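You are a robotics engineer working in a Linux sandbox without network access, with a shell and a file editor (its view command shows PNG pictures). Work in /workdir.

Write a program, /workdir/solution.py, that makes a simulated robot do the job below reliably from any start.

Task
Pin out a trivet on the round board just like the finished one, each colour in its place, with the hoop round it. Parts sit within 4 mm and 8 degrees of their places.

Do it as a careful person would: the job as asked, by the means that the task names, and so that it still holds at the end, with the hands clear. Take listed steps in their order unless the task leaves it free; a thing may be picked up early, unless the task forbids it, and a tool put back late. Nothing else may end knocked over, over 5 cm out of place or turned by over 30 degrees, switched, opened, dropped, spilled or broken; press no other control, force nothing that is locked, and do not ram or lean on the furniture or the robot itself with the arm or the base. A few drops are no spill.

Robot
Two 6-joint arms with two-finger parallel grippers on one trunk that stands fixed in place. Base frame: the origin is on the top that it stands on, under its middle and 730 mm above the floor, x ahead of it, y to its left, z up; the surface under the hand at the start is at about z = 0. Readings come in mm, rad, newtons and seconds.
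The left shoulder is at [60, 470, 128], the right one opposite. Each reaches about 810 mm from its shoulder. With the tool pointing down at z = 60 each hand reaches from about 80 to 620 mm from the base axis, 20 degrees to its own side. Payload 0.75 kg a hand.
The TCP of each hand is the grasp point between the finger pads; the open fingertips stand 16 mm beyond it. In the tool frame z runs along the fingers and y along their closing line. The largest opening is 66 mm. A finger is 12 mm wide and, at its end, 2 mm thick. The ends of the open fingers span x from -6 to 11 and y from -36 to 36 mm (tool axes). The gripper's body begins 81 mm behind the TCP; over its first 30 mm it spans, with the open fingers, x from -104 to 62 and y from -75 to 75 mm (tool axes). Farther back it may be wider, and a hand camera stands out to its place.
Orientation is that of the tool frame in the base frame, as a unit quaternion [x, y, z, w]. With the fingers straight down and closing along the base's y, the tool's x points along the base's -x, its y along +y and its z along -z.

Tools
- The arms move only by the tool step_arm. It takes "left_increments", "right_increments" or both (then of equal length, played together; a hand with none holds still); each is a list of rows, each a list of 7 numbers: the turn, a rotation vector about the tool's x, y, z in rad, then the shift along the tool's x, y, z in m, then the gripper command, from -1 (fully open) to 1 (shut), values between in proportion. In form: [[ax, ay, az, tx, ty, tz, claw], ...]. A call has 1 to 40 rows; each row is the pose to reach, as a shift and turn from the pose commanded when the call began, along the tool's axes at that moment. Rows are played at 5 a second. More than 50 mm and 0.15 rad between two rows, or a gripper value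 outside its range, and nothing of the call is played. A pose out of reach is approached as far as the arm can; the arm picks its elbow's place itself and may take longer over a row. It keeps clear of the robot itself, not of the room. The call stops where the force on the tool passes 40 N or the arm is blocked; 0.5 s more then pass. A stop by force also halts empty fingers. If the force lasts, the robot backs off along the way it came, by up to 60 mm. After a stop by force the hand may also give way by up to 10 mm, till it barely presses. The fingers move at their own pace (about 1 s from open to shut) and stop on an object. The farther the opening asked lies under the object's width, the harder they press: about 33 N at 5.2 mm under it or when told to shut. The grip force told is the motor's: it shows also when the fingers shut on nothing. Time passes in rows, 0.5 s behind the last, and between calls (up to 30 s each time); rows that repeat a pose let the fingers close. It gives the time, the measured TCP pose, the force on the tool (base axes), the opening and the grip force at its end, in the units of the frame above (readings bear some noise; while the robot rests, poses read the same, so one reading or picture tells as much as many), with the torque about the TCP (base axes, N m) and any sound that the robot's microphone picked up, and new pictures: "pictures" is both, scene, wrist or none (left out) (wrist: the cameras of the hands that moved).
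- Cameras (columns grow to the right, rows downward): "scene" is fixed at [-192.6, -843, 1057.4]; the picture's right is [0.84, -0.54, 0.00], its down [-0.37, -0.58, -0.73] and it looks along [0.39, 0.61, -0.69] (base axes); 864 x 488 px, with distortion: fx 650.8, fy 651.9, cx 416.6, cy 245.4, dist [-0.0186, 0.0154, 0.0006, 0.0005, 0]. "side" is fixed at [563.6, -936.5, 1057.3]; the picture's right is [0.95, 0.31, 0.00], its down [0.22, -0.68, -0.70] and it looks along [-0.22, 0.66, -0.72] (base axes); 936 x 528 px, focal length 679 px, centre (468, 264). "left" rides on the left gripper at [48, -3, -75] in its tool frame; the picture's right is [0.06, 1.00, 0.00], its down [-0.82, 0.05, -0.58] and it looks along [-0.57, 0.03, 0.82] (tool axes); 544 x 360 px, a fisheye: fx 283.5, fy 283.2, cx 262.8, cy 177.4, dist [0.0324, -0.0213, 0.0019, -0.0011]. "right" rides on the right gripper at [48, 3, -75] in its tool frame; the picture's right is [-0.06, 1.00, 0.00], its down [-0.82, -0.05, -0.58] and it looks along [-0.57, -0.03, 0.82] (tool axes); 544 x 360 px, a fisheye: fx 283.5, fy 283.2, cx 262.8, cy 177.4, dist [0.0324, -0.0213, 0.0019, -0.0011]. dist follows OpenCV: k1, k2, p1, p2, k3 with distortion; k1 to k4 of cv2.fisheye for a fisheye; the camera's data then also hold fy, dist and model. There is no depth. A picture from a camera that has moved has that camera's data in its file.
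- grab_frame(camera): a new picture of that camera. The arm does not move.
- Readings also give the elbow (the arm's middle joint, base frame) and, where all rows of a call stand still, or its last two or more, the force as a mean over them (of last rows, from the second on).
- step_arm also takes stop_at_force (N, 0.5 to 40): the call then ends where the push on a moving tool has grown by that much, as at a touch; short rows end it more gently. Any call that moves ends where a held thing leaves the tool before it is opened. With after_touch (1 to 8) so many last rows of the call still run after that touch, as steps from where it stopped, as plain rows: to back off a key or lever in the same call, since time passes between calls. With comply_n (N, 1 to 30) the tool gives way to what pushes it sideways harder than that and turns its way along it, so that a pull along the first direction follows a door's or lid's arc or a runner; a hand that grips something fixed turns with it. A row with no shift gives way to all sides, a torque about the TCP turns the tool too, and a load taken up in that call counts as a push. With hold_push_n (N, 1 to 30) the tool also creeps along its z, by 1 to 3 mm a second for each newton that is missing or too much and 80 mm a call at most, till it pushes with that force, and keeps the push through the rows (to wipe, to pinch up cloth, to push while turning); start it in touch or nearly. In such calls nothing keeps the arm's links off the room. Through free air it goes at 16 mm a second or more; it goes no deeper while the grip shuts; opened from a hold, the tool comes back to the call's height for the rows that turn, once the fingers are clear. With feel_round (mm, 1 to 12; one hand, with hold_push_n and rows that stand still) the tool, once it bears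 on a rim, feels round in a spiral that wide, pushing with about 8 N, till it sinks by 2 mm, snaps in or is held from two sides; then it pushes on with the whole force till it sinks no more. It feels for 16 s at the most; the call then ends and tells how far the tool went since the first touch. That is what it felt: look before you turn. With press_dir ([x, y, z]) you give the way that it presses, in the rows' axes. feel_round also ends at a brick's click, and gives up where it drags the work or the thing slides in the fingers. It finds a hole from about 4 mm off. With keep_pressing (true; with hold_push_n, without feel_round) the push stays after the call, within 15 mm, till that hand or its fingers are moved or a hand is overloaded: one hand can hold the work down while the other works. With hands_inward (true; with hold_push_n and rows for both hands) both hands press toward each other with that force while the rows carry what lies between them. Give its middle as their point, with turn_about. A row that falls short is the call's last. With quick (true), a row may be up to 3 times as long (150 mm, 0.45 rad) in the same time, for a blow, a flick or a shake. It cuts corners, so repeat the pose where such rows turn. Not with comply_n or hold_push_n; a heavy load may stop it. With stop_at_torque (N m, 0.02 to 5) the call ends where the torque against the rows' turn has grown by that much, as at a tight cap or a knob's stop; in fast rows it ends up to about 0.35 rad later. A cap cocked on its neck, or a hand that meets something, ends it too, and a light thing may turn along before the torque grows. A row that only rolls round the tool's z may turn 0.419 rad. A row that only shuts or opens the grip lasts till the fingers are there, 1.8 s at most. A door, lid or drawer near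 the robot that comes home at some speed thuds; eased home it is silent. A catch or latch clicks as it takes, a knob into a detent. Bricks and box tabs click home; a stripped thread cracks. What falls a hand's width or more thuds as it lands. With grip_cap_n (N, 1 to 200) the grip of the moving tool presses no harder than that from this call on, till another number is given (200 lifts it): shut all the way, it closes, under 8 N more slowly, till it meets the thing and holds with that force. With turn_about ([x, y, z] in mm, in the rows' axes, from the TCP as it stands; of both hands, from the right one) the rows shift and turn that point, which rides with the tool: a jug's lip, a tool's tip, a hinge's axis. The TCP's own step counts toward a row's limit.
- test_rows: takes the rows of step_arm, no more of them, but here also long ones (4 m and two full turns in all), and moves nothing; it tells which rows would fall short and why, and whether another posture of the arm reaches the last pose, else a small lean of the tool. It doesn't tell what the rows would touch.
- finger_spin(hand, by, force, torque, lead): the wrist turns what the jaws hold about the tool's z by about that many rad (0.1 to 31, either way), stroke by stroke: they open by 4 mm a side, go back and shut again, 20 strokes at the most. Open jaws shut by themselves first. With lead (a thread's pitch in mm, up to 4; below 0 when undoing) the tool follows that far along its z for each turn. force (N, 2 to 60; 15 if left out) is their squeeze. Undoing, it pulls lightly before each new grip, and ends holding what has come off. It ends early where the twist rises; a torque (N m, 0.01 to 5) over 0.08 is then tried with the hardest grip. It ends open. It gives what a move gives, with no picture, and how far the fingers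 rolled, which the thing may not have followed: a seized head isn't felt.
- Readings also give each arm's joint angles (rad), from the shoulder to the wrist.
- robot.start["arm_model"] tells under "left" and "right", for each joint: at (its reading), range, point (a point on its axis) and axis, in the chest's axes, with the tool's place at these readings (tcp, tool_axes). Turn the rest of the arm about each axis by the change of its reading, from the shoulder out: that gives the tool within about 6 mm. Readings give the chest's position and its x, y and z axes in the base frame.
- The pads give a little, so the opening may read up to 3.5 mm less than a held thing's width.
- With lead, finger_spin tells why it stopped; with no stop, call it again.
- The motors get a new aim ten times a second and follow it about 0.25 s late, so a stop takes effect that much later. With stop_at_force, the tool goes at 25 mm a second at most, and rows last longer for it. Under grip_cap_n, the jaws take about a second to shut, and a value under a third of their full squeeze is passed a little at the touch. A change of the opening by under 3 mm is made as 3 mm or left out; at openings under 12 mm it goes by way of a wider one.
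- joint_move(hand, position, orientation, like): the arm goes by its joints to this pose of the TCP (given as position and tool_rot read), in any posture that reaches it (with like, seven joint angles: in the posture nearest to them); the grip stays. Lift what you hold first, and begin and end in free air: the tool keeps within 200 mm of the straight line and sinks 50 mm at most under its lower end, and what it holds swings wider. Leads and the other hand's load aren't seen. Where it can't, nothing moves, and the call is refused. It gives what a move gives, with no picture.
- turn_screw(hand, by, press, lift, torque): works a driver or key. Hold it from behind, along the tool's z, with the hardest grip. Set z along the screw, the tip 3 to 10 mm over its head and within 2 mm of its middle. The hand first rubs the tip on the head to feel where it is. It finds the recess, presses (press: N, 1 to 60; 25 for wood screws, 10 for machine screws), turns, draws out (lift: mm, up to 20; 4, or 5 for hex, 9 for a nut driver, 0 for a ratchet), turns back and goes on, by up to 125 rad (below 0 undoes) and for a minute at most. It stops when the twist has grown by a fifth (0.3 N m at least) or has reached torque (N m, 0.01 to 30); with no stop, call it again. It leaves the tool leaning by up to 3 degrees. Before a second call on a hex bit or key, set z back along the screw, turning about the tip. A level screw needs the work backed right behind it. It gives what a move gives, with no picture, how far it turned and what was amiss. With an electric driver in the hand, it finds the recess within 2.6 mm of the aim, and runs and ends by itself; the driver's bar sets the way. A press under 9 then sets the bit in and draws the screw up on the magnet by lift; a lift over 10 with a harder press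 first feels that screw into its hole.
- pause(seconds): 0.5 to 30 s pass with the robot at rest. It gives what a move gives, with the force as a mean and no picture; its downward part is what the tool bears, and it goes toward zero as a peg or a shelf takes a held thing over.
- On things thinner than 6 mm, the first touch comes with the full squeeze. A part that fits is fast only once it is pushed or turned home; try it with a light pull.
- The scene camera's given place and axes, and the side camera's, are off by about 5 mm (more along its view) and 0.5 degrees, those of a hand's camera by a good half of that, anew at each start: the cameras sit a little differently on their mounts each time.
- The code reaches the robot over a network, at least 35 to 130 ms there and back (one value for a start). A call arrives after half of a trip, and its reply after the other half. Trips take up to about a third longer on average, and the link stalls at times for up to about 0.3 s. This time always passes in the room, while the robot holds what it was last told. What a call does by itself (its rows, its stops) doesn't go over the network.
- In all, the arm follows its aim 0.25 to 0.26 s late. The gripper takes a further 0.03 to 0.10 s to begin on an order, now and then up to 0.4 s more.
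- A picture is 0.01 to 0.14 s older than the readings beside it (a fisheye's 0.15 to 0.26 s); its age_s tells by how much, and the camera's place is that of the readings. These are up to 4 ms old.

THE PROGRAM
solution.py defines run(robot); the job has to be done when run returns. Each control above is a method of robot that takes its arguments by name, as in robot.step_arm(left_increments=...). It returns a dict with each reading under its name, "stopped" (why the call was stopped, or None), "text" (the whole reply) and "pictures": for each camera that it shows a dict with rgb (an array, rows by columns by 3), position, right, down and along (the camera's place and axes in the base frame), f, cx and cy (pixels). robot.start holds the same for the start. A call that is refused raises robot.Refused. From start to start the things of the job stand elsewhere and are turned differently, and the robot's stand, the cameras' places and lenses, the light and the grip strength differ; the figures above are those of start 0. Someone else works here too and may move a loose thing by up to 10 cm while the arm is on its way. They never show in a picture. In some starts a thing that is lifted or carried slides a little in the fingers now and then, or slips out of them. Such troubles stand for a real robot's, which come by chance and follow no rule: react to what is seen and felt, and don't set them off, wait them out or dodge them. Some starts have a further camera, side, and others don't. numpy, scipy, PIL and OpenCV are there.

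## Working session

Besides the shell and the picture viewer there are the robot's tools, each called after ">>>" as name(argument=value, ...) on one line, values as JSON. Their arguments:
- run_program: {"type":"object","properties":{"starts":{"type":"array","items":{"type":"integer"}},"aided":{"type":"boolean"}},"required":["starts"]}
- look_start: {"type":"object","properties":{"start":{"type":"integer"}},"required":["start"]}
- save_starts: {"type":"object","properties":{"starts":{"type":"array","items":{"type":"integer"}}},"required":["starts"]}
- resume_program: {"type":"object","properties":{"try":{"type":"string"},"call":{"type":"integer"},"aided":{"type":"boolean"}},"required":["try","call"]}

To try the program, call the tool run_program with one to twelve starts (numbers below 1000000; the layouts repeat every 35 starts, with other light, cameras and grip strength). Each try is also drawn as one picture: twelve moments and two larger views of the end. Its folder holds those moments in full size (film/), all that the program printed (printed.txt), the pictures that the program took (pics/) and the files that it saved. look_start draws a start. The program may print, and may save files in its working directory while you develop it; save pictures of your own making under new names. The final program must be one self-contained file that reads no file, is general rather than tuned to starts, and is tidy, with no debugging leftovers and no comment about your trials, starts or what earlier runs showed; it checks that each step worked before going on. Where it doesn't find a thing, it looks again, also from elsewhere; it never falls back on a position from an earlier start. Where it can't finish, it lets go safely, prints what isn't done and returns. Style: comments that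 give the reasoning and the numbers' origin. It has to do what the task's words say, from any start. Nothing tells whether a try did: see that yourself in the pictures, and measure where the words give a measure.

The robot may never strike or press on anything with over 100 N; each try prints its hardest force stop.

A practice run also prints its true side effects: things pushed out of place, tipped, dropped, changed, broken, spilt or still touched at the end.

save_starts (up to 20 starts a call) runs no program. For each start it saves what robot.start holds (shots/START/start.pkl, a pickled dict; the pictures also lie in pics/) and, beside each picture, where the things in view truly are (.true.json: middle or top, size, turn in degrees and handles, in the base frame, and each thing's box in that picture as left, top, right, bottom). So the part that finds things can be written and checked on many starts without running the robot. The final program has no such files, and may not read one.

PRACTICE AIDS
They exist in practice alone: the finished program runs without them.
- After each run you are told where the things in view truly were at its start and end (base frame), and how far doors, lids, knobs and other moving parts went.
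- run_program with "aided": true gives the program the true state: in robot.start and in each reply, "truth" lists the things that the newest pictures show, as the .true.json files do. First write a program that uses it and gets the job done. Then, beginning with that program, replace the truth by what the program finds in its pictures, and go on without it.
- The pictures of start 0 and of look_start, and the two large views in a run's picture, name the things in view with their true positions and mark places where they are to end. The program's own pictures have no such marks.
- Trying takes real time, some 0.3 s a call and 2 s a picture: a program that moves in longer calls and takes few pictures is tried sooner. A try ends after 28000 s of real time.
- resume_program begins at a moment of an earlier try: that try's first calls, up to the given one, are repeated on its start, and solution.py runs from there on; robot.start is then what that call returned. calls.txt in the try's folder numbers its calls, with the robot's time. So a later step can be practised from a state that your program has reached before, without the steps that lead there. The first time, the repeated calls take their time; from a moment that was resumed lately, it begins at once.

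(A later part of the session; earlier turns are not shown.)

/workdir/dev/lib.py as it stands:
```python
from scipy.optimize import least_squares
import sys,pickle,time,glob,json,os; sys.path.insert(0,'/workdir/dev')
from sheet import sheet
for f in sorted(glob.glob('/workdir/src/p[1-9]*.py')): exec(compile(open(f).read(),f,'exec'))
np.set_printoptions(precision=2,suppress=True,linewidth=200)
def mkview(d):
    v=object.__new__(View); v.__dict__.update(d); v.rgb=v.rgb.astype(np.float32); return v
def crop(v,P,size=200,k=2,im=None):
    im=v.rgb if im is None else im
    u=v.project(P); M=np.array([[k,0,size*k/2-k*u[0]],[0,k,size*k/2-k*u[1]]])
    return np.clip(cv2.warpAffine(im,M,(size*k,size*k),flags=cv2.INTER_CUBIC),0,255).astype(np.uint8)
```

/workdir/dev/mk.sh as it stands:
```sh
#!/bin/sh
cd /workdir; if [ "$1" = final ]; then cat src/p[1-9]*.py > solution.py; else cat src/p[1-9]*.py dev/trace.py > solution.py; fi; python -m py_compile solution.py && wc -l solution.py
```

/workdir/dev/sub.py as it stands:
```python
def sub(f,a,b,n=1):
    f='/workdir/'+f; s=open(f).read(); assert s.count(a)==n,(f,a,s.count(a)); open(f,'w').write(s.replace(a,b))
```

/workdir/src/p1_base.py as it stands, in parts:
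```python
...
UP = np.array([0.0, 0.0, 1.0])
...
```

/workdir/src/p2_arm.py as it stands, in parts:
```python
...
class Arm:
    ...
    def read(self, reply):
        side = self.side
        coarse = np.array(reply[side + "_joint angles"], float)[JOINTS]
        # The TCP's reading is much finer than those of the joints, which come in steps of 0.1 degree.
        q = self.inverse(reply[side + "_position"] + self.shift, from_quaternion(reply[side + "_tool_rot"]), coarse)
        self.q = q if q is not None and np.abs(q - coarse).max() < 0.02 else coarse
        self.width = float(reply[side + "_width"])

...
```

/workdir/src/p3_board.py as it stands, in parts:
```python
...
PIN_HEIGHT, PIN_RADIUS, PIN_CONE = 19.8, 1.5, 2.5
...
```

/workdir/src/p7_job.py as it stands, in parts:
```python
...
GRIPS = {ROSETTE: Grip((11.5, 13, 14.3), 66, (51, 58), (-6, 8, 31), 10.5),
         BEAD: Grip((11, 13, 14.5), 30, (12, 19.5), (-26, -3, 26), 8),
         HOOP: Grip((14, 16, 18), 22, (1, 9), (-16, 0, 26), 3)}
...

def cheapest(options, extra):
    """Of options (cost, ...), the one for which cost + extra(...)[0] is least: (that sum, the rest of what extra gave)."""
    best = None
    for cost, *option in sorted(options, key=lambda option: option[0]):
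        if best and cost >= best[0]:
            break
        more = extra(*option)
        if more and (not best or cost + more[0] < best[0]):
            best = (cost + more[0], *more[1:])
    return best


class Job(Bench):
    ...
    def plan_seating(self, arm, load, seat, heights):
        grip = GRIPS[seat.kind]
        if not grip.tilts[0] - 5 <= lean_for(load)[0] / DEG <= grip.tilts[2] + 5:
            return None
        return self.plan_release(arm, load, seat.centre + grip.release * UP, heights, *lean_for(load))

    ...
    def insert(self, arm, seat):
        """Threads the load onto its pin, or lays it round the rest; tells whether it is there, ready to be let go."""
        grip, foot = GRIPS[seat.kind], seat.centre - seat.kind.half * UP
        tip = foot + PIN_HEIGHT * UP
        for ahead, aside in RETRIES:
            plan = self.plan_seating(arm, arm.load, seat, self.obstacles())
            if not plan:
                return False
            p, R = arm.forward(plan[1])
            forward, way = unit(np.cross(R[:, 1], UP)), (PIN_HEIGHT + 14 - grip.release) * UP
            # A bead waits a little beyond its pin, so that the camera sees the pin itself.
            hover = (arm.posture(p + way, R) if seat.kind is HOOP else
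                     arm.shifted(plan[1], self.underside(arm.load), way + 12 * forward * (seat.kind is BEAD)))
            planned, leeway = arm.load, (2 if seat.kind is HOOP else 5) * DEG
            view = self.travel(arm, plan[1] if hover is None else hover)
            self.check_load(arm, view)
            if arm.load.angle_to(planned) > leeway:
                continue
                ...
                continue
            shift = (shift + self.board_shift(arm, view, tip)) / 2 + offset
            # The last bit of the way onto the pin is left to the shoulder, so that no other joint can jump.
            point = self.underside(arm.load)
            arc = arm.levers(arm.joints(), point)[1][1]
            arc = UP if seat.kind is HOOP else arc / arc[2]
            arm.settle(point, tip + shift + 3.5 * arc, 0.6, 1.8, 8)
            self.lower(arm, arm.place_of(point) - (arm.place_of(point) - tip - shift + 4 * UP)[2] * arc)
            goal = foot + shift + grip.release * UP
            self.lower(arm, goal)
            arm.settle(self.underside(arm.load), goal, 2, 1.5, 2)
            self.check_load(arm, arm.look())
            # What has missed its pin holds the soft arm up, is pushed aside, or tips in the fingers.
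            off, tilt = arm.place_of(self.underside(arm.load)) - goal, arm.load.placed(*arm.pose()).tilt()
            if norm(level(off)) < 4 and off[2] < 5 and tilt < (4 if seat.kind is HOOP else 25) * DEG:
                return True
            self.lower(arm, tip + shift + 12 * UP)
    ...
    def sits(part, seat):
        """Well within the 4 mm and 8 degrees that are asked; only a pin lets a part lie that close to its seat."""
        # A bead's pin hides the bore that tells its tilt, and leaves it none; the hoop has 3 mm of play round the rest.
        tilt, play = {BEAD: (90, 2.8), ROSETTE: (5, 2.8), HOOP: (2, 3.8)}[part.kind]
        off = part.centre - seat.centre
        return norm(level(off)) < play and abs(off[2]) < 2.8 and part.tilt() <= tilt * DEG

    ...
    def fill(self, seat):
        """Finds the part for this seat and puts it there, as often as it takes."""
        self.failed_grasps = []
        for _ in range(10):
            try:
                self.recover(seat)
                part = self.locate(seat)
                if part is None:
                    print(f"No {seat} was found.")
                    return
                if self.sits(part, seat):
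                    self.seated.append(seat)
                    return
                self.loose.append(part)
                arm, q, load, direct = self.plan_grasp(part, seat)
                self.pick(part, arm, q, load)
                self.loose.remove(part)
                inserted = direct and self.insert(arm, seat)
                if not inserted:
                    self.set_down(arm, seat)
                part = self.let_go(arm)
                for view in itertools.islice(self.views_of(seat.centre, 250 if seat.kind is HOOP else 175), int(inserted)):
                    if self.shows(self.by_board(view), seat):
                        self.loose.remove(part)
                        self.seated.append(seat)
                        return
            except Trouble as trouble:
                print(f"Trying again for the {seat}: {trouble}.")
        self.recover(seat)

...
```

```bash
cd /workdir && cat > /tmp/e.py <<'E'
exec(open('/workdir/dev/sub.py').read())
f='src/p7_job.py'
sub(f,'''def cheapest(options''','''def release_height(load):
    """A load that sits deep in the fingers is let go higher, by 3 mm at most, as they reach farther down beside it."""
    grip = GRIPS[load.kind]
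    return grip.release + np.clip(grip.depths[0] - load.centre[2], 0, 3)


def cheapest(options''')
sub(f,"seat.centre + grip.release * UP, heights","seat.centre + release_height(load) * UP, heights")
sub(f,'''        grip, foot = GRIPS[seat.kind], seat.centre - seat.kind.half * UP
''','''        foot = seat.centre - seat.kind.half * UP
''')
sub(f,"(PIN_HEIGHT + 14 - grip.release) * UP","(PIN_HEIGHT + 14 - release_height(arm.load)) * UP")
sub(f,"goal = foot + shift + grip.release * UP","goal = foot + shift + release_height(arm.load) * UP")
sub(f,"HOOP: (2, 3.8)}","HOOP: (3, 3.8)}")
sub(f,"abs(off[2]) < 2.8 and","abs(off[2]) < play and")
sub(f,"175), int(inserted)):","175), 2 * inserted):")
sub(f,'''"""Well within the 4 mm''','''"""Within the 4 mm''')
E
python /tmp/e.py; cat dev/plan_test.py | head -40; dev/mk.sh
```

```text
exec(open('dev/lib.py').read())
class FR:
    class Refused(Exception): pass
def setup(n):
    r=FR(); r.start=pickle.load(open(f'shots/{n}/start.pkl','rb'))
    T=[]
    for f in glob.glob(f'shots/{n}/pics/*.true.json'):
        for x in json.load(open(f))['things']:
            if not any(y['name']==x['name'] and norm(np.array(x['centre'])-y['centre'])<6 for y in T): T.append(x)
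    j=Job(r); j.rows=0; j.det=0
    for a in j.arms:
        def follow(path,look=False,a=a):
            if path is None: raise Trouble('no route')
            j.rows+=len(path); a.q=path[-1].copy()
        a.follow=follow; a.aim_known=True
    views=[View(r.start['pictures'][c]) for c in('scene','side') if c in r.start['pictures']]
    b=max([board_candidates(v)[0] for v in views],key=lambda s:s[0])[1]
    j.board=Board([min((230,280,330),key=lambda x:abs(x-b[0])),40,18])
    st=[x for x in T if 'finished' in x['name']]
    stand=None
    for v in views: stand=stand or find_stand(v,30)
    if stand is None and st:
        yaw=(st[0]['yaw']+90)*DEG; stand=Stand(np.array(st[0]['centre'])*[1,1,0]-27*heading(yaw)+106*UP,yaw,30)
    j.map_room(stand)
    P=Heights.places(); sh=j.board.centre[0]-280
    j.wood[:]=0
    j.wood[(abs(P[...,0]-200-sh)<17)&(P[...,1]<-85)&(P[...,1]>-360)]=1
    ros=[x for x in T if 'rosette' in x['name'] and x['centre'][1]>0]
    for x in T:
        if x['centre'][1]<-590: continue
        k=ROSETTE if 'rosette' in x['name'] else BEAD if 'bead' in x['name'] else HOOP if 'hoop' in x['name'] else None
        if k:
            c=np.array(x['centre'],float)
            if k is not ROSETTE: c[2]-=.5
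            j.loose.append(Part(k,x['name'].split()[0],c,UP*np.cos(x['tilt']*DEG)+heading(x['yaw']*DEG)*np.sin(x['tilt']*DEG)))
    return j
_fw=find_way; STAT=[]
def find_way(arm,a,b,c):
    t=time.time(); r=_fw(arm,a,b,c)
    if r is None or time.time()-t>.3: STAT.append(f"{len(r) if r else 'X'}/{len(arm.swing(a,b))}:{time.time()-t:.1f}")
1978 solution.py
```

```bash
cd /workdir && (python dev/plan_test.py $(seq 0 17) > /tmp/a.txt 2>&1 & python dev/plan_test.py $(seq 18 34) > /tmp/b.txt 2>&1; wait); cat /tmp/a.txt /tmp/b.txt | cut -c1-230
```

```text
0 280 [7, 6] 37 15 l6 l6 l6 l6 l6 l6 l6 l-0 r18 r-24/155 r-0 r-0 r-0 r-0 rows 2100 12s 74/68:1.0
1 280 [7, 6] 39 15 l6 l6 l6 l6 l6 l6 l6 l-0 l12 r12 r-6 r-0 r-12 r-0 rows 2355 11s 
2 280 [7, 6] 40 14 l6 l6 l6 l6 l6 l6 l6 l-0 l-0 l-12 r-0 r-0 r-0 r-0 rows 1865 8s 
3 280 [7, 6] 37 15 l6 l6 l6 l6 l6 l6 l6 l6 l-0 l-0 r-0 r-0 r-0 r-0 rows 2059 8s 
4 280 [7, 6] 39 15 l6 l6 l6 l6 l6 l6 l6 l-6 l-0 r12 r-0 r-0 r-0 r-0 rows 2040 9s 
5 280 [7, 6] 34 15 l6 l6 l6 l6 l6 l6 l6 r6 l-0 l-0 r-0 r-0 r-0 r-0 rows 2015 7s 
6 280 [7, 6] 37 15 l6 l6 l6 l6 l6 l6 l6 l-0 l6 r12 l-18 r-0 r-0 r-0 rows 2166 10s 
7 280 [7, 6] 39 14 l6 l6 l6 l6 l6 l6 l6 l-0 l6 l-0 r-0 r-0 r-0 r-0 rows 2004 8s 
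8 280 [7, 6] 42 15 l6 l6 l6 l6 l6 l6 l6 l-6/-128 l-0 r12 r-0 r-0 r-0 r-0 rows 2138 9s 
9 230 [7, 8] 45 14 l6 l6 l6 l6 l6 l-0 l6 l-0 l6 r-6 r-0 r-0 r-0 r-0 rows 2163 10s 
10 280 [7, 6] 33 15 l6 l6 l6 l6 l6 l6 l6 r6 l12 r-12 r-0 r-0 r-12 r-0 rows 2101 10s 
11 280 [7, 6] 38 15 l6 l6 l6 l6 l6 l6 l6 r6 l6 r12 r-0 r-0 r-0 r-0 rows 1956 9s 47/22:0.3
12 280 [7, 6] 34 15 l6 l6 l6 l6 l6 l6 l6 l-0 l-0 l-24 r-0 r-0 r-0 r-0 rows 2267 9s 
13 280 [7, 6] 36 15 l6 l6 l6 l6 l6 l6 l6 r12 l-0 l-0 r-0 r-12 r-0 r-0 rows 2139 9s 
14 280 [7, 6] 44 15 l6 l6 l6 l6 l6 l6 l6 l-12 r24 l-0 r-0 l-6 r-0 r-0 rows 2217 9s 
15 280 [7, 6] 44 15 l6 l6 l6 l6 l6 l6 l6 l-0 l-0 l6 r-0 r-0 r-0 r-0 rows 2000 8s 
16 280 [7, 6] 48 14 l6 l6 l6 l6 l6 l6 l6 r6 l-18/109 r12 r-0 r-0 r-6 r-0 rows 2022 10s 
17 330 [8, 6] 33 15 l6 l6 l6 l6 l6 l6 l6 r12 l-0 l-0 FAIL(no hand can get at the green bead [250.  -85.    9.5]) r-0 FAIL(no hand can get at the green bead [250.  -85.    9.5]) r-0 rows 1914 9s 
18 330 [8, 6] 31 15 l6 l6 l12 l6 l6 l6 l6 r12 l18 r12 l-0 r-0 r-0 r-0 rows 2027 9s 
19 280 [7, 6] 33 15 l6 l6 l6 l6 l6 l6 l6 l-0 l-24 r12 r-0 r-0 r-6 r-0 rows 2128 9s 
20 280 [7, 6] 41 15 l6 l6 l6 l6 l6 l6 l6 r6 l-0 r12 l-18 r-0 r-0 r-0 rows 2007 9s 
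21 280 [7, 6] 36 15 l6 l6 l6 l6 l6 l6 l6 r6 l-0 l-6 r-0 r-0 r-0 r-0 rows 2001 9s 
22 280 [7, 6] 38 15 l6 l6 l6 l6 l6 l6 l6 r6 l12 l-12 r-0 r-12/-121 r-0 r-0 rows 2246 10s 
23 280 [7, 6] 40 15 l6 l6 l6 l6 l6 l6 l6 r6 l12 r12 r-0 r-3>[179,-371>260,-120] r-0 r-0 r-0 rows 2154 11s 
24 280 [7, 6] 33 15 l6 l6 l6 l6 l6 l6 l6 r6 r18 r12 r-0 r-0 r-0 r-0 rows 1931 9s 
25 230 [7, 8] 39 14 l6 l6 l6 l6 l6 l-0 l6 r-0 l-12 r6 r-6 r-6 r-24 r-0 rows 2213 12s 46/24:0.5
26 280 [7, 6] 41 15 l6 l6 l6 l6 l6 l6 l6 l-12/-128 l-0 l-0 l-18 r-12 r-0 r-0 rows 2191 9s 
27 280 [7, 6] 30 15 l6 l6 l6 l6 l6 l6 l6 r6 l6 l-0 r-0 r-0 r-0 r-0 rows 1999 8s 
28 280 [7, 6] 37 15 l6 l6 l6 l6 l6 l6 l6 r6 l-0 l-0 r-0 r-0 r-0 r-0 rows 2091 7s 
29 280 [7, 6] 32 15 l6 l6 l6 l6 l6 l6 l6 r12 l12/-106 l-0 l-12 l-0 r-0 r-0 rows 2106 10s 
30 280 [7, 6] 46 14 l6 l6 l6 l6 l6 l6 l6 r-12 r18 r12 r-0 r-12 r-0 r-0! rows 2073 15s 
31 230 [7, 8] 45 14 l6 l6 l6 l6 l6 l-0 l6 l-0 l-0 r6 l-0 r-0 r-0 r-0 rows 2066 9s 46/23:0.5
32 230 [7, 8] 42 14 l6 l6 l6 l6 l6 l-0 l6 l-0 l-6 r6 r-0 r-0 r-0 r-0 rows 1970 8s 
33 330 [8, 6] 27 15 l6 l6 l6 l6 l6 l6 l6 l6 r24 r12 r-0 r-0 r-0 r-0 rows 1999 10s 
34 280 [7, 6] 45 14 l6 l6 l6 l6 l6 l6 l6 r6 l-0 r12 r-0 r-0 r-0 r-0 rows 2088 11s 
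```

>>> run_program(starts=[526,527,528,530,532,536,539,540,541,543,544,547], aided=true)

```text
start 526: the program ran to its end; ended at 986 s after 365 calls; force stops 0; side effects: none; picture: runs/014_start526/film.png
truly, at the start (base frame, mm): striped rosette middle [398.0, 344.0, 25.0], turned 90.0 degrees; cream rosette middle [222.0, 344.0, 25.0], turned 90.0 degrees; red rosette middle [222.0, 256.0, 25.0], turned 90.0 degrees; black rosette middle [310.0, 388.0, 25.0], turned 90.0 degrees; cream rosette middle [398.0, 256.0, 25.0], turned 90.0 degrees; red rosette middle [310.0, 300.0, 25.0], turned 90.0 degrees; black rosette middle [310.0, 212.0, 25.0], turned 90.0 degrees; green bead middle [403.0, -1.0, 8.0], turned -21.0 degrees; cream bead middle [92.0, -291.0, 8.0], turned -75.0 degrees; green bead middle [63.0, 96.0, 8.0], turned 24.0 degrees; cream bead middle [89.0, -144.0, 8.0], turned 151.0 degrees; green bead middle [58.0, -339.0, 8.0], turned 76.0 degrees; cream bead middle [170.0, -69.0, 8.0], turned 31.0 degrees; striped border hoop middle [399.0, -262.0, 8.0], turned 15.0 degrees; narrow openwork band middle [340.0, -720.0, 15.0], turned -90.0 degrees; black lantern band middle [165.0, -715.0, 15.0], turned -90.0 degrees
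truly, at the end (base frame, mm): striped rosette middle [280.0, 41.0, 21.0], turned 52.0 degrees; cream rosette middle [280.0, -17.0, 21.0], turned 81.0 degrees; red rosette middle [230.0, 68.0, 21.0], turned 62.0 degrees; black rosette middle [231.0, 11.0, 21.0], turned 34.0 degrees; cream rosette middle [280.0, 97.0, 21.0], turned 66.0 degrees; red rosette middle [330.0, 11.0, 21.0], turned 45.0 degrees; black rosette middle [329.0, 68.0, 21.0], turned 76.0 degrees; green bead middle [318.0, 105.0, 26.0], turned -101.0 degrees; cream bead middle [242.0, -25.0, 26.0], turned -95.0 degrees; green bead middle [205.0, 41.0, 26.0], turned -61.0 degrees; cream bead middle [243.0, 105.0, 26.0], turned 140.0 degrees; green bead middle [318.0, -25.0, 26.0], turned 128.0 degrees; cream bead middle [356.0, 40.0, 26.0], turned 2.0 degrees; striped border hoop middle [280.0, 39.0, 26.0], turned 66.0 degrees; black lantern band middle [165.0, -715.0, 15.0], turned -90.0 degrees; narrow openwork band middle [340.0, -720.0, 15.0], turned -90.0 degrees
Trying again for the green bead: the right arm was stopped: it fell short.
Trying again for the green bead: the right arm was stopped: it fell short.
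Trying again for the green bead: the right arm was stopped: it fell short.
The trivet is pinned out, with the hoop round it.

start 527: the program ran to its end; ended at 776 s after 332 calls; force stops 0; side effects: none; picture: runs/014_start527/film.png
truly, at the start (base frame, mm): striped rosette middle [398.0, 344.0, 25.0], turned 90.0 degrees; cream rosette middle [222.0, 343.0, 25.0], turned 84.0 degrees; red rosette middle [222.0, 256.0, 25.0], turned 90.0 degrees; black rosette middle [311.0, 389.0, 25.0], turned 86.0 degrees; cream rosette middle [398.0, 256.0, 25.0], turned 90.0 degrees; red rosette middle [310.0, 300.0, 25.0], turned 90.0 degrees; black rosette middle [310.0, 212.0, 25.0], turned 90.0 degrees; green bead middle [236.0, -279.0, 8.0], turned -95.0 degrees; cream bead middle [161.0, 80.0, 8.0], turned -54.0 degrees; green bead middle [167.0, 138.0, 8.0], turned -72.0 degrees; cream bead middle [105.0, -49.0, 8.0], turned 170.0 degrees; green bead middle [286.0, -397.0, 8.0], turned -121.0 degrees; cream bead middle [376.0, -336.0, 8.0], turned -67.0 degrees; striped border hoop middle [357.0, -210.0, 8.0], turned 88.0 degrees; narrow openwork band middle [340.0, -720.0, 15.0], turned -90.0 degrees; black lantern band middle [165.0, -715.0, 15.0], turned -90.0 degrees
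truly, at the end (base frame, mm): striped rosette middle [280.0, 40.0, 21.0], turned 50.0 degrees; cream rosette middle [280.0, -17.0, 21.0], turned 60.0 degrees; red rosette middle [230.0, 69.0, 21.0], turned 77.0 degrees; black rosette middle [231.0, 12.0, 21.0], turned 38.0 degrees; cream rosette middle [280.0, 98.0, 21.0], turned 67.0 degrees; red rosette middle [330.0, 12.0, 21.0], turned 60.0 degrees; black rosette middle [329.0, 68.0, 21.0], turned 74.0 degrees; green bead middle [204.0, 40.0, 26.0], turned -19.0 degrees; cream bead middle [355.0, 40.0, 26.0], turned -84.0 degrees; green bead middle [318.0, 106.0, 26.0], turned -117.0 degrees; cream bead middle [243.0, 106.0, 26.0], turned 178.0 degrees; green bead middle [318.0, -25.0, 26.0], turned -82.0 degrees; cream bead middle [242.0, -25.0, 26.0], turned -12.0 degrees; striped border hoop middle [279.0, 39.0, 26.0], turned 104.0 degrees; black lantern band middle [165.0, -715.0, 15.0], turned -90.0 degrees; narrow openwork band middle [340.0, -720.0, 15.0], turned -90.0 degrees
The trivet is pinned out, with the hoop round it.

start 528: the program ran to its end; ended at 943 s after 393 calls; force stops 0; side effects: none; picture: runs/014_start528/film.png
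truly, at the start (base frame, mm): striped rosette middle [398.0, 344.0, 25.0], turned 90.0 degrees; cream rosette middle [222.0, 344.0, 25.0], turned 90.0 degrees; red rosette middle [222.0, 256.0, 25.0], turned 90.0 degrees; black rosette middle [310.0, 388.0, 25.0], turned 90.0 degrees; cream rosette middle [398.0, 256.0, 25.0], turned 90.0 degrees; red rosette middle [310.0, 300.0, 25.0], turned 90.0 degrees; black rosette middle [310.0, 212.0, 25.0], turned 90.0 degrees; green bead middle [111.0, 63.0, 8.0], turned 67.0 degrees; cream bead middle [225.0, 142.0, 8.0], turned -30.0 degrees; green bead middle [137.0, -96.0, 8.0], turned 0.0 degrees; cream bead middle [182.0, -63.0, 8.0], turned 48.0 degrees; green bead middle [101.0, -231.0, 8.0], turned 44.0 degrees; cream bead middle [100.0, -290.0, 8.0], turned -169.0 degrees; striped border hoop middle [428.0, -348.0, 8.0], turned 61.0 degrees; finished trivet middle [557.0, -28.0, 114.0], turned -87.0 degrees
truly, at the end (base frame, mm): striped rosette middle [279.0, 40.0, 21.0], turned 47.0 degrees; cream rosette middle [280.0, -17.0, 21.0], turned 88.0 degrees; red rosette middle [230.0, 69.0, 21.0], turned 73.0 degrees; black rosette middle [231.0, 11.0, 21.0], turned 38.0 degrees; cream rosette middle [280.0, 97.0, 21.0], turned 67.0 degrees; red rosette middle [329.0, 11.0, 21.0], turned 51.0 degrees; black rosette middle [330.0, 68.0, 21.0], turned 78.0 degrees; green bead middle [318.0, 105.0, 26.0], turned 29.0 degrees; cream bead middle [355.0, 40.0, 26.0], turned -20.0 degrees; green bead middle [205.0, 39.0, 26.0], turned 30.0 degrees; cream bead middle [243.0, 105.0, 26.0], turned 26.0 degrees; green bead middle [318.0, -25.0, 26.0], turned 18.0 degrees; cream bead middle [243.0, -25.0, 26.0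], turned 176.0 degrees; striped border hoop middle [280.0, 40.0, 26.0], turned 101.0 degrees; narrow openwork band middle [340.0, -720.0, 15.0], turned -90.0 degrees; black lantern band middle [165.0, -715.0, 15.0], turned -90.0 degrees
Trying again for the cream bead: the cream bead is no longer where it was.
The trivet is pinned out, with the hoop round it.

start 530: the program ran to its end; ended at 884 s after 374 calls; force stops 0; side effects: none; picture: runs/014_start530/film.png
truly, at the start (base frame, mm): striped rosette middle [398.0, 344.0, 25.0], turned 90.0 degrees; cream rosette middle [222.0, 344.0, 25.0], turned 90.0 degrees; red rosette middle [222.0, 256.0, 25.0], turned 90.0 degrees; black rosette middle [310.0, 388.0, 25.0], turned 90.0 degrees; cream rosette middle [398.0, 256.0, 25.0], turned 90.0 degrees; red rosette middle [310.0, 300.0, 25.0], turned 90.0 degrees; black rosette middle [311.0, 212.0, 25.0], turned 84.0 degrees; green bead middle [343.0, -446.0, 8.0], turned 51.0 degrees; cream bead middle [421.0, -14.0, 8.0], turned -18.0 degrees; green bead middle [181.0, -49.0, 8.0], turned 30.0 degrees; cream bead middle [137.0, -31.0, 8.0], turned -2.0 degrees; green bead middle [60.0, -185.0, 8.0], turned -71.0 degrees; cream bead middle [286.0, -312.0, 8.0], turned -15.0 degrees; striped border hoop middle [406.0, -171.0, 8.0], turned 93.0 degrees; finished trivet middle [580.0, 75.0, 114.0], turned -83.0 degrees
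truly, at the end (base frame, mm): striped rosette middle [279.0, 40.0, 21.0], turned 29.0 degrees; cream rosette middle [280.0, -17.0, 21.0], turned 88.0 degrees; red rosette middle [231.0, 69.0, 21.0], turned 71.0 degrees; black rosette middle [231.0, 11.0, 21.0], turned 37.0 degrees; cream rosette middle [280.0, 97.0, 21.0], turned 69.0 degrees; red rosette middle [329.0, 12.0, 21.0], turned 44.0 degrees; black rosette middle [329.0, 69.0, 21.0], turned 76.0 degrees; green bead middle [318.0, -25.0, 26.0], turned 106.0 degrees; cream bead middle [355.0, 40.0, 26.0], turned -12.0 degrees; green bead middle [318.0, 106.0, 26.0], turned 76.0 degrees; cream bead middle [242.0, 105.0, 26.0], turned -6.0 degrees; green bead middle [205.0, 41.0, 26.0], turned -89.0 degrees; cream bead middle [243.0, -25.0, 26.0], turned 11.0 degrees; striped border hoop middle [281.0, 41.0, 26.0], turned 131.0 degrees; narrow openwork band middle [340.0, -720.0, 15.0], turned -90.0 degrees; black lantern band middle [165.0, -715.0, 15.0], turned -90.0 degrees
The trivet is pinned out, with the hoop round it.

start 532: the program ran to its end; ended at 849 s after 353 calls; force stops 0; side effects: none; picture: runs/014_start532/film.png
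truly, at the start (base frame, mm): striped rosette middle [398.0, 344.0, 25.0], turned 90.0 degrees; cream rosette middle [222.0, 344.0, 25.0], turned 90.0 degrees; red rosette middle [222.0, 256.0, 25.0], turned 90.0 degrees; black rosette middle [310.0, 388.0, 25.0], turned 90.0 degrees; cream rosette middle [398.0, 256.0, 25.0], turned 90.0 degrees; red rosette middle [310.0, 300.0, 25.0], turned 90.0 degrees; black rosette middle [310.0, 212.0, 25.0], turned 90.0 degrees; green bead middle [385.0, -397.0, 8.0], turned 101.0 degrees; cream bead middle [186.0, -57.0, 8.0], turned 173.0 degrees; green bead middle [91.0, 105.0, 8.0], turned -107.0 degrees; cream bead middle [261.0, -279.0, 8.0], turned -65.0 degrees; green bead middle [123.0, -166.0, 8.0], turned -120.0 degrees; cream bead middle [138.0, -97.0, 8.0], turned -93.0 degrees; striped border hoop middle [427.0, -243.0, 8.0], turned 111.0 degrees; narrow openwork band middle [340.0, -720.0, 15.0], turned -90.0 degrees; black lantern band middle [165.0, -715.0, 15.0], turned -90.0 degrees
truly, at the end (base frame, mm): striped rosette middle [280.0, 40.0, 21.0], turned 51.0 degrees; cream rosette middle [280.0, -17.0, 21.0], turned 73.0 degrees; red rosette middle [230.0, 68.0, 21.0], turned 61.0 degrees; black rosette middle [230.0, 11.0, 21.0], turned 40.0 degrees; cream rosette middle [280.0, 98.0, 21.0], turned 52.0 degrees; red rosette middle [329.0, 11.0, 21.0], turned 46.0 degrees; black rosette middle [330.0, 68.0, 21.0], turned 79.0 degrees; green bead middle [318.0, -24.0, 26.0], turned 148.0 degrees; cream bead middle [355.0, 40.0, 26.0], turned -172.0 degrees; green bead middle [318.0, 105.0, 26.0], turned -83.0 degrees; cream bead middle [242.0, -25.0, 26.0], turned -44.0 degrees; green bead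 middle [205.0, 39.0, 26.0], turned -122.0 degrees; cream bead middle [243.0, 105.0, 26.0], turned -81.0 degrees; striped border hoop middle [281.0, 40.0, 26.0], turned 163.0 degrees; narrow openwork band middle [340.0, -720.0, 15.0], turned -90.0 degrees; black lantern band middle [165.0, -715.0, 15.0], turned -90.0 degrees
Trying again for the striped hoop: the right arm was stopped: stopped in row 5 (right hand): the held thing left the tool; the commanded pose is now the measured one.
The trivet is pinned out, with the hoop round it.

start 536: the program ran to its end; ended at 832 s after 346 calls; force stops 0; side effects: none; picture: runs/014_start536/film.png
truly, at the start (base frame, mm): striped rosette middle [398.0, 344.0, 25.0], turned 90.0 degrees; cream rosette middle [222.0, 344.0, 25.0], turned 90.0 degrees; red rosette middle [222.0, 256.0, 25.0], turned 90.0 degrees; black rosette middle [310.0, 387.0, 25.0], turned 92.0 degrees; cream rosette middle [398.0, 256.0, 25.0], turned 90.0 degrees; red rosette middle [310.0, 300.0, 25.0], turned 90.0 degrees; black rosette middle [310.0, 212.0, 25.0], turned 90.0 degrees; green bead middle [139.0, -222.0, 8.0], turned 106.0 degrees; cream bead middle [398.0, -44.0, 8.0], turned 70.0 degrees; green bead middle [261.0, -88.0, 8.0], turned 113.0 degrees; cream bead middle [257.0, -406.0, 8.0], turned 47.0 degrees; green bead middle [303.0, -185.0, 8.0], turned 129.0 degrees; cream bead middle [272.0, -254.0, 8.0], turned -86.0 degrees; striped border hoop middle [509.0, -268.0, 8.0], turned 72.0 degrees; finished trivet middle [560.0, 13.0, 114.0], turned -102.0 degrees
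truly, at the end (base frame, mm): striped rosette middle [279.0, 40.0, 21.0], turned 49.0 degrees; cream rosette middle [280.0, -17.0, 21.0], turned 77.0 degrees; red rosette middle [230.0, 68.0, 21.0], turned 59.0 degrees; black rosette middle [231.0, 11.0, 21.0], turned 42.0 degrees; cream rosette middle [280.0, 97.0, 21.0], turned 78.0 degrees; red rosette middle [330.0, 11.0, 21.0], turned 54.0 degrees; black rosette middle [329.0, 68.0, 21.0], turned 84.0 degrees; green bead middle [318.0, -26.0, 26.0], turned 92.0 degrees; cream bead middle [356.0, 41.0, 26.0], turned 119.0 degrees; green bead middle [318.0, 105.0, 26.0], turned 71.0 degrees; cream bead middle [242.0, -26.0, 26.0], turned 92.0 degrees; green bead middle [205.0, 40.0, 26.0], turned 174.0 degrees; cream bead middle [242.0, 105.0, 26.0], turned -63.0 degrees; striped border hoop middle [280.0, 40.0, 26.0], turned 126.0 degrees; black lantern band middle [165.0, -715.0, 15.0], turned -90.0 degrees; narrow openwork band middle [340.0, -720.0, 15.0], turned -90.0 degrees
The trivet is pinned out, with the hoop round it.

start 539: the program ran to its end; ended at 871 s after 339 calls; force stops 0; side effects: none; picture: runs/014_start539/film.png
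truly, at the start (base frame, mm): striped rosette middle [398.0, 344.0, 25.0], turned 90.0 degrees; cream rosette middle [222.0, 344.0, 25.0], turned 90.0 degrees; red rosette middle [222.0, 256.0, 25.0], turned 90.0 degrees; black rosette middle [310.0, 388.0, 25.0], turned 90.0 degrees; cream rosette middle [398.0, 256.0, 25.0], turned 90.0 degrees; red rosette middle [310.0, 300.0, 25.0], turned 90.0 degrees; black rosette middle [310.0, 212.0, 25.0], turned 90.0 degrees; green bead middle [160.0, -290.0, 8.0], turned -96.0 degrees; cream bead middle [126.0, 89.0, 8.0], turned 45.0 degrees; green bead middle [468.0, 28.0, 8.0], turned -172.0 degrees; cream bead middle [91.0, -60.0, 8.0], turned -83.0 degrees; green bead middle [265.0, -186.0, 8.0], turned -135.0 degrees; cream bead middle [208.0, -52.0, 8.0], turned -60.0 degrees; striped border hoop middle [439.0, -203.0, 8.0], turned -171.0 degrees; narrow openwork band middle [340.0, -720.0, 15.0], turned -90.0 degrees; black lantern band middle [165.0, -715.0, 15.0], turned -90.0 degrees
truly, at the end (base frame, mm): striped rosette middle [280.0, 40.0, 21.0], turned 44.0 degrees; cream rosette middle [281.0, -17.0, 21.0], turned 78.0 degrees; red rosette middle [230.0, 68.0, 21.0], turned 78.0 degrees; black rosette middle [230.0, 11.0, 21.0], turned 39.0 degrees; cream rosette middle [280.0, 97.0, 21.0], turned 77.0 degrees; red rosette middle [330.0, 12.0, 21.0], turned 53.0 degrees; black rosette middle [330.0, 68.0, 21.0], turned 83.0 degrees; green bead middle [318.0, -26.0, 26.0], turned -103.0 degrees; cream bead middle [242.0, 105.0, 26.0], turned 79.0 degrees; green bead middle [317.0, 105.0, 26.0], turned 178.0 degrees; cream bead middle [243.0, -25.0, 26.0], turned -38.0 degrees; green bead middle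 [204.0, 40.0, 26.0], turned -123.0 degrees; cream bead middle [355.0, 40.0, 26.0], turned 17.0 degrees; striped border hoop middle [280.0, 39.0, 26.0], turned -126.0 degrees; black lantern band middle [165.0, -715.0, 15.0], turned -90.0 degrees; narrow openwork band middle [340.0, -720.0, 15.0], turned -90.0 degrees
The trivet is pinned out, with the hoop round it.

start 540: the program ran to its end; ended at 819 s after 325 calls; force stops 0; side effects: none; picture: runs/014_start540/film.png
truly, at the start (base frame, mm): striped rosette middle [398.0, 344.0, 25.0], turned 90.0 degrees; cream rosette middle [222.0, 344.0, 25.0], turned 90.0 degrees; red rosette middle [222.0, 256.0, 25.0], turned 90.0 degrees; black rosette middle [310.0, 388.0, 25.0], turned 90.0 degrees; cream rosette middle [398.0, 256.0, 25.0], turned 90.0 degrees; red rosette middle [310.0, 300.0, 25.0], turned 90.0 degrees; black rosette middle [310.0, 212.0, 25.0], turned 90.0 degrees; green bead middle [161.0, -41.0, 8.0], turned 150.0 degrees; cream bead middle [124.0, 154.0, 8.0], turned -94.0 degrees; green bead middle [340.0, -300.0, 8.0], turned -134.0 degrees; cream bead middle [128.0, -111.0, 8.0], turned 44.0 degrees; green bead middle [33.0, -246.0, 8.0], turned 100.0 degrees; cream bead middle [140.0, -253.0, 8.0], turned -21.0 degrees; striped border hoop middle [394.0, -144.0, 8.0], turned 109.0 degrees; finished trivet middle [556.0, 149.0, 114.0], turned -98.0 degrees
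truly, at the end (base frame, mm): striped rosette middle [280.0, 40.0, 21.0], turned 45.0 degrees; cream rosette middle [280.0, -18.0, 21.0], turned 79.0 degrees; red rosette middle [230.0, 69.0, 21.0], turned 77.0 degrees; black rosette middle [231.0, 11.0, 21.0], turned 35.0 degrees; cream rosette middle [280.0, 97.0, 21.0], turned 70.0 degrees; red rosette middle [330.0, 11.0, 21.0], turned 50.0 degrees; black rosette middle [329.0, 68.0, 21.0], turned 85.0 degrees; green bead middle [317.0, 105.0, 26.0], turned -175.0 degrees; cream bead middle [355.0, 41.0, 26.0], turned -79.0 degrees; green bead middle [318.0, -25.0, 26.0], turned -103.0 degrees; cream bead middle [243.0, 105.0, 26.0], turned 63.0 degrees; green bead middle [205.0, 40.0, 26.0], turned 75.0 degrees; cream bead middle [242.0, -25.0, 26.0], turned -26.0 degrees; striped border hoop middle [280.0, 40.0, 26.0], turned 137.0 degrees; narrow openwork band middle [340.0, -720.0, 15.0], turned -90.0 degrees; black lantern band middle [165.0, -715.0, 15.0], turned -90.0 degrees
The trivet is pinned out, with the hoop round it.

start 541: the program ran to its end; ended at 846 s after 325 calls; force stops 0; side effects: none; picture: runs/014_start541/film.png
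truly, at the start (base frame, mm): striped rosette middle [398.0, 344.0, 25.0], turned 90.0 degrees; cream rosette middle [223.0, 344.0, 25.0], turned 89.0 degrees; red rosette middle [222.0, 256.0, 25.0], turned 90.0 degrees; black rosette middle [310.0, 388.0, 25.0], turned 90.0 degrees; cream rosette middle [398.0, 256.0, 25.0], turned 75.0 degrees; red rosette middle [310.0, 300.0, 25.0], turned 90.0 degrees; black rosette middle [310.0, 212.0, 25.0], turned 90.0 degrees; green bead middle [385.0, 102.0, 8.0], turned -113.0 degrees; cream bead middle [148.0, -124.0, 8.0], turned -60.0 degrees; green bead middle [103.0, -313.0, 8.0], turned 173.0 degrees; cream bead middle [324.0, -112.0, 8.0], turned -127.0 degrees; green bead middle [261.0, -125.0, 8.0], turned 129.0 degrees; cream bead middle [55.0, -132.0, 8.0], turned 71.0 degrees; striped border hoop middle [419.0, -354.0, 8.0], turned -151.0 degrees; finished trivet middle [503.0, -80.0, 114.0], turned -95.0 degrees
truly, at the end (base frame, mm): striped rosette middle [280.0, 40.0, 21.0], turned 50.0 degrees; cream rosette middle [280.0, -17.0, 21.0], turned 82.0 degrees; red rosette middle [231.0, 69.0, 21.0], turned 82.0 degrees; black rosette middle [231.0, 11.0, 21.0], turned 40.0 degrees; cream rosette middle [280.0, 97.0, 21.0], turned 55.0 degrees; red rosette middle [330.0, 11.0, 21.0], turned 57.0 degrees; black rosette middle [329.0, 69.0, 21.0], turned 81.0 degrees; green bead middle [318.0, 106.0, 26.0], turned -3.0 degrees; cream bead middle [243.0, 105.0, 26.0], turned -122.0 degrees; green bead middle [318.0, -25.0, 26.0], turned 151.0 degrees; cream bead middle [355.0, 40.0, 26.0], turned -136.0 degrees; green bead middle [205.0, 40.0, 26.0], turned 127.0 degrees; cream bead middle [242.0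, -25.0, 26.0], turned -26.0 degrees; striped border hoop middle [280.0, 38.0, 26.0], turned -143.0 degrees; narrow openwork band middle [340.0, -720.0, 15.0], turned -90.0 degrees; black lantern band middle [165.0, -715.0, 15.0], turned -90.0 degrees
Trying again for the cream bead: the cream bead is no longer where it was.
The trivet is pinned out, with the hoop round it.

start 543: the program crashed; ended at 3015 s after 900 calls; force stops 0; side effects: none; picture: runs/014_start543/film.png
truly, at the start (base frame, mm): striped rosette middle [448.0, 344.0, 25.0], turned 90.0 degrees; cream rosette middle [272.0, 344.0, 25.0], turned 90.0 degrees; red rosette middle [272.0, 256.0, 25.0], turned 90.0 degrees; black rosette middle [360.0, 388.0, 25.0], turned 90.0 degrees; cream rosette middle [447.0, 255.0, 25.0], turned 90.0 degrees; red rosette middle [360.0, 300.0, 25.0], turned 90.0 degrees; black rosette middle [360.0, 212.0, 25.0], turned 90.0 degrees; green bead middle [177.0, 74.0, 8.0], turned -47.0 degrees; cream bead middle [253.0, -410.0, 8.0], turned 35.0 degrees; green bead middle [421.0, -47.0, 8.0], turned -175.0 degrees; cream bead middle [340.0, -123.0, 8.0], turned -179.0 degrees; green bead middle [179.0, -263.0, 8.0], turned -99.0 degrees; cream bead middle [39.0, -264.0, 8.0], turned 82.0 degrees; striped border hoop middle [561.0, -170.0, 8.0], turned 165.0 degrees; finished trivet middle [607.0, 116.0, 114.0], turned -79.0 degrees
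truly, at the end (base frame, mm): striped rosette middle [329.0, 40.0, 21.0], turned 46.0 degrees; cream rosette middle [330.0, -17.0, 21.0], turned 135.0 degrees; red rosette middle [379.0, 12.0, 21.0], turned 151.0 degrees; black rosette middle [180.0, 0.0, 3.0], turned -143.0 degrees; cream rosette middle [330.0, 97.0, 21.0], turned 107.0 degrees; red rosette middle [181.0, 77.0, 3.0], turned 51.0 degrees; black rosette middle [280.0, 68.0, 21.0], turned 59.0 degrees; green bead middle [255.0, 41.0, 26.0], turned -162.0 degrees; cream bead middle [292.0, -25.0, 26.0], turned 107.0 degrees; green bead middle [367.0, 105.0, 26.0], turned 137.0 degrees; cream bead middle [405.0, 40.0, 26.0], turned -177.0 degrees; green bead middle [367.0, -25.0, 26.0], turned -56.0 degrees; cream bead middle [293.0, 106.0, 26.0], turned 63.0 degrees; striped border hoop middle [327.0, 41.0, 26.0], turned -149.0 degrees; black lantern band middle [215.0, -715.0, 15.0], turned -90.0 degrees; narrow openwork band middle [390.0, -720.0, 15.0], turned -90.0 degrees
nd can get at the black rosette.
Trying again for the black rosette: no hand can get at the black rosette.
Trying again for the black rosette: no hand can get at the black rosette.
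Trying again for the black rosette: no hand can get at the black rosette.
Trying again for the black rosette: no hand can get at the black rosette.
Trying again for the black rosette: no hand can get at the black rosette.
Trying again for the black rosette: no hand can get at the black rosette.
Trying again for the black rosette: no hand can get at the black rosette.
Trying again for the black rosette: no hand can get at the black rosette.
Trying again for the black rosette: no hand can get at the black rosette.
Trying again for the black rosette: no hand can get at the black rosette.
Traceback (most recent call last):
  File "solution.py", line 1975, in run
    try: _run(_tap)
         ~~~~^^^^^^
  File "solution.py", line 1898, in run
    job.work()
    ~~~~~~~~^^
  File "solution.py", line 1889, in work
    self.fill(seat)
    ~~~~~~~~~^^^^^^
  File "solution.py", line 1949, in g
    r=f(*a,**k); after(r,pre,*a,**k); return r
  File "solution.py", line 1849, in fill
    part = self.locate(seat)
  File "solution.py", line 1806, in locate
    part = self.inspect(hint)
  File "solution.py", line 1949, in g
    r=f(*a,**k); after(r,pre,*a,**k); return r
  File "solution.py", line 1377, in inspect
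    for view in itertools.islice(self.views_of(hint.centre, 300 if hint.kind is HOOP else 175), 3):
                ~~~~~~~~~~~~~~~~^^^^^^^^^^^^^^^^^^^^^^^^^^^^^^^^^^^^^^^^^^^^^^^^^^^^^^^^^^^^^^^^^^
  File "solution.py", line 1328, in views_of
    yield self.travel(arm, q)
          ~~~~~~~~~~~^^^^^^^^
  File "solution.py", line 1949, in g
    r=f(*a,**k); after(r,pre,*a,**k); return r
  File "solution.py", line 1301, in travel
    return arm.follow(path, look=True)
           ~~~~~~~~~~^^^^^^^^^^^^^^^^^
  File "solution.py", line 405, in follow
    view = self.play(aims, look)
  File "solution.py", line 329, in play
    reply = self.robot.step_arm(**{self.side + "_increments": rows}, **options)
  File "solution.py", line 1929, in call
    if len(s.log)>MAXCALLS: raise SystemError('dev abort')
                            ^^^^^^^^^^^^^^^^^^^^^^^^^^^^^^
SystemError: dev abort

start 544: the program ran to its end; ended at 885 s after 342 calls; force stops 0; side effects: none; picture: runs/014_start544/film.png
truly, at the start (base frame, mm): striped rosette middle [398.0, 344.0, 25.0], turned 90.0 degrees; cream rosette middle [222.0, 344.0, 25.0], turned 90.0 degrees; red rosette middle [222.0, 256.0, 25.0], turned 90.0 degrees; black rosette middle [310.0, 388.0, 25.0], turned 90.0 degrees; cream rosette middle [398.0, 256.0, 25.0], turned 90.0 degrees; red rosette middle [310.0, 300.0, 25.0], turned 90.0 degrees; black rosette middle [310.0, 212.0, 25.0], turned 90.0 degrees; green bead middle [105.0, -206.0, 8.0], turned -88.0 degrees; cream bead middle [132.0, -75.0, 8.0], turned 148.0 degrees; green bead middle [75.0, -40.0, 8.0], turned -164.0 degrees; cream bead middle [278.0, -314.0, 8.0], turned 74.0 degrees; green bead middle [197.0, -424.0, 8.0], turned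 177.0 degrees; cream bead middle [346.0, -381.0, 8.0], turned 133.0 degrees; striped border hoop middle [331.0, -184.0, 8.0], turned -97.0 degrees; finished trivet middle [572.0, 45.0, 114.0], turned -74.0 degrees
truly, at the end (base frame, mm): striped rosette middle [280.0, 41.0, 21.0], turned 50.0 degrees; cream rosette middle [281.0, -17.0, 21.0], turned 89.0 degrees; red rosette middle [230.0, 68.0, 21.0], turned 74.0 degrees; black rosette middle [230.0, 11.0, 21.0], turned 45.0 degrees; cream rosette middle [281.0, 97.0, 21.0], turned 66.0 degrees; red rosette middle [329.0, 11.0, 21.0], turned 53.0 degrees; black rosette middle [330.0, 69.0, 21.0], turned 83.0 degrees; green bead middle [204.0, 39.0, 26.0], turned -99.0 degrees; cream bead middle [355.0, 40.0, 26.0], turned 166.0 degrees; green bead middle [317.0, 106.0, 26.0], turned 179.0 degrees; cream bead middle [242.0, 105.0, 26.0], turned 149.0 degrees; green bead middle [317.0, -25.0, 26.0], turned -142.0 degrees; cream bead middle [242.0, -26.0, 26.0], turned -168.0 degrees; striped border hoop middle [280.0, 40.0, 26.0], turned -83.0 degrees; black lantern band middle [165.0, -715.0, 15.0], turned -90.0 degrees; narrow openwork band middle [340.0, -720.0, 15.0], turned -90.0 degrees
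Trying again for the striped hoop: the striped hoop is no longer where it was.
The trivet is pinned out, with the hoop round it.

start 547: the program ran to its end; ended at 1164 s after 404 calls; force stops 0; side effects: none; picture: runs/014_start547/film.png
truly, at the start (base frame, mm): striped rosette middle [398.0, 344.0, 25.0], turned 90.0 degrees; cream rosette middle [222.0, 344.0, 25.0], turned 90.0 degrees; red rosette middle [222.0, 256.0, 25.0], turned 90.0 degrees; black rosette middle [310.0, 388.0, 25.0], turned 90.0 degrees; cream rosette middle [398.0, 256.0, 25.0], turned 90.0 degrees; red rosette middle [310.0, 300.0, 25.0], turned 90.0 degrees; black rosette middle [310.0, 212.0, 25.0], turned 90.0 degrees; green bead middle [295.0, -94.0, 8.0], turned 128.0 degrees; cream bead middle [358.0, -67.0, 8.0], turned -113.0 degrees; green bead middle [104.0, -279.0, 8.0], turned -3.0 degrees; cream bead middle [483.0, -149.0, 8.0], turned -176.0 degrees; green bead middle [57.0, -141.0, 8.0], turned 159.0 degrees; cream bead middle [100.0, -59.0, 8.0], turned -52.0 degrees; striped border hoop middle [409.0, -305.0, 8.0], turned -162.0 degrees; narrow openwork band middle [340.0, -720.0, 15.0], turned -90.0 degrees; black lantern band middle [165.0, -715.0, 15.0], turned -90.0 degrees
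truly, at the end (base frame, mm): striped rosette middle [280.0, 40.0, 21.0], turned 48.0 degrees; cream rosette middle [280.0, -17.0, 21.0], turned 79.0 degrees; red rosette middle [230.0, 69.0, 21.0], turned 74.0 degrees; black rosette middle [231.0, 12.0, 21.0], turned 37.0 degrees; cream rosette middle [280.0, 97.0, 21.0], turned 73.0 degrees; red rosette middle [329.0, 11.0, 21.0], turned 56.0 degrees; black rosette middle [330.0, 68.0, 21.0], turned 80.0 degrees; green bead middle [318.0, 105.0, 26.0], turned 137.0 degrees; cream bead middle [356.0, 40.0, 26.0], turned -110.0 degrees; green bead middle [317.0, -25.0, 26.0], turned 22.0 degrees; cream bead middle [242.0, -26.0, 26.0], turned -36.0 degrees; green bead middle [204.0, 40.0, 26.0], turned -131.0 degrees; cream bead middle [243.0, 105.0, 26.0], turned -46.0 degrees; striped border hoop middle [280.0, 38.0, 26.0], turned -124.0 degrees; narrow openwork band middle [340.0, -720.0, 15.0], turned -90.0 degrees; black lantern band middle [165.0, -715.0, 15.0], turned -90.0 degrees
Trying again for the red rosette: the red rosette does not show in the fingers.
The trivet is pinned out, with the hoop round it.
```

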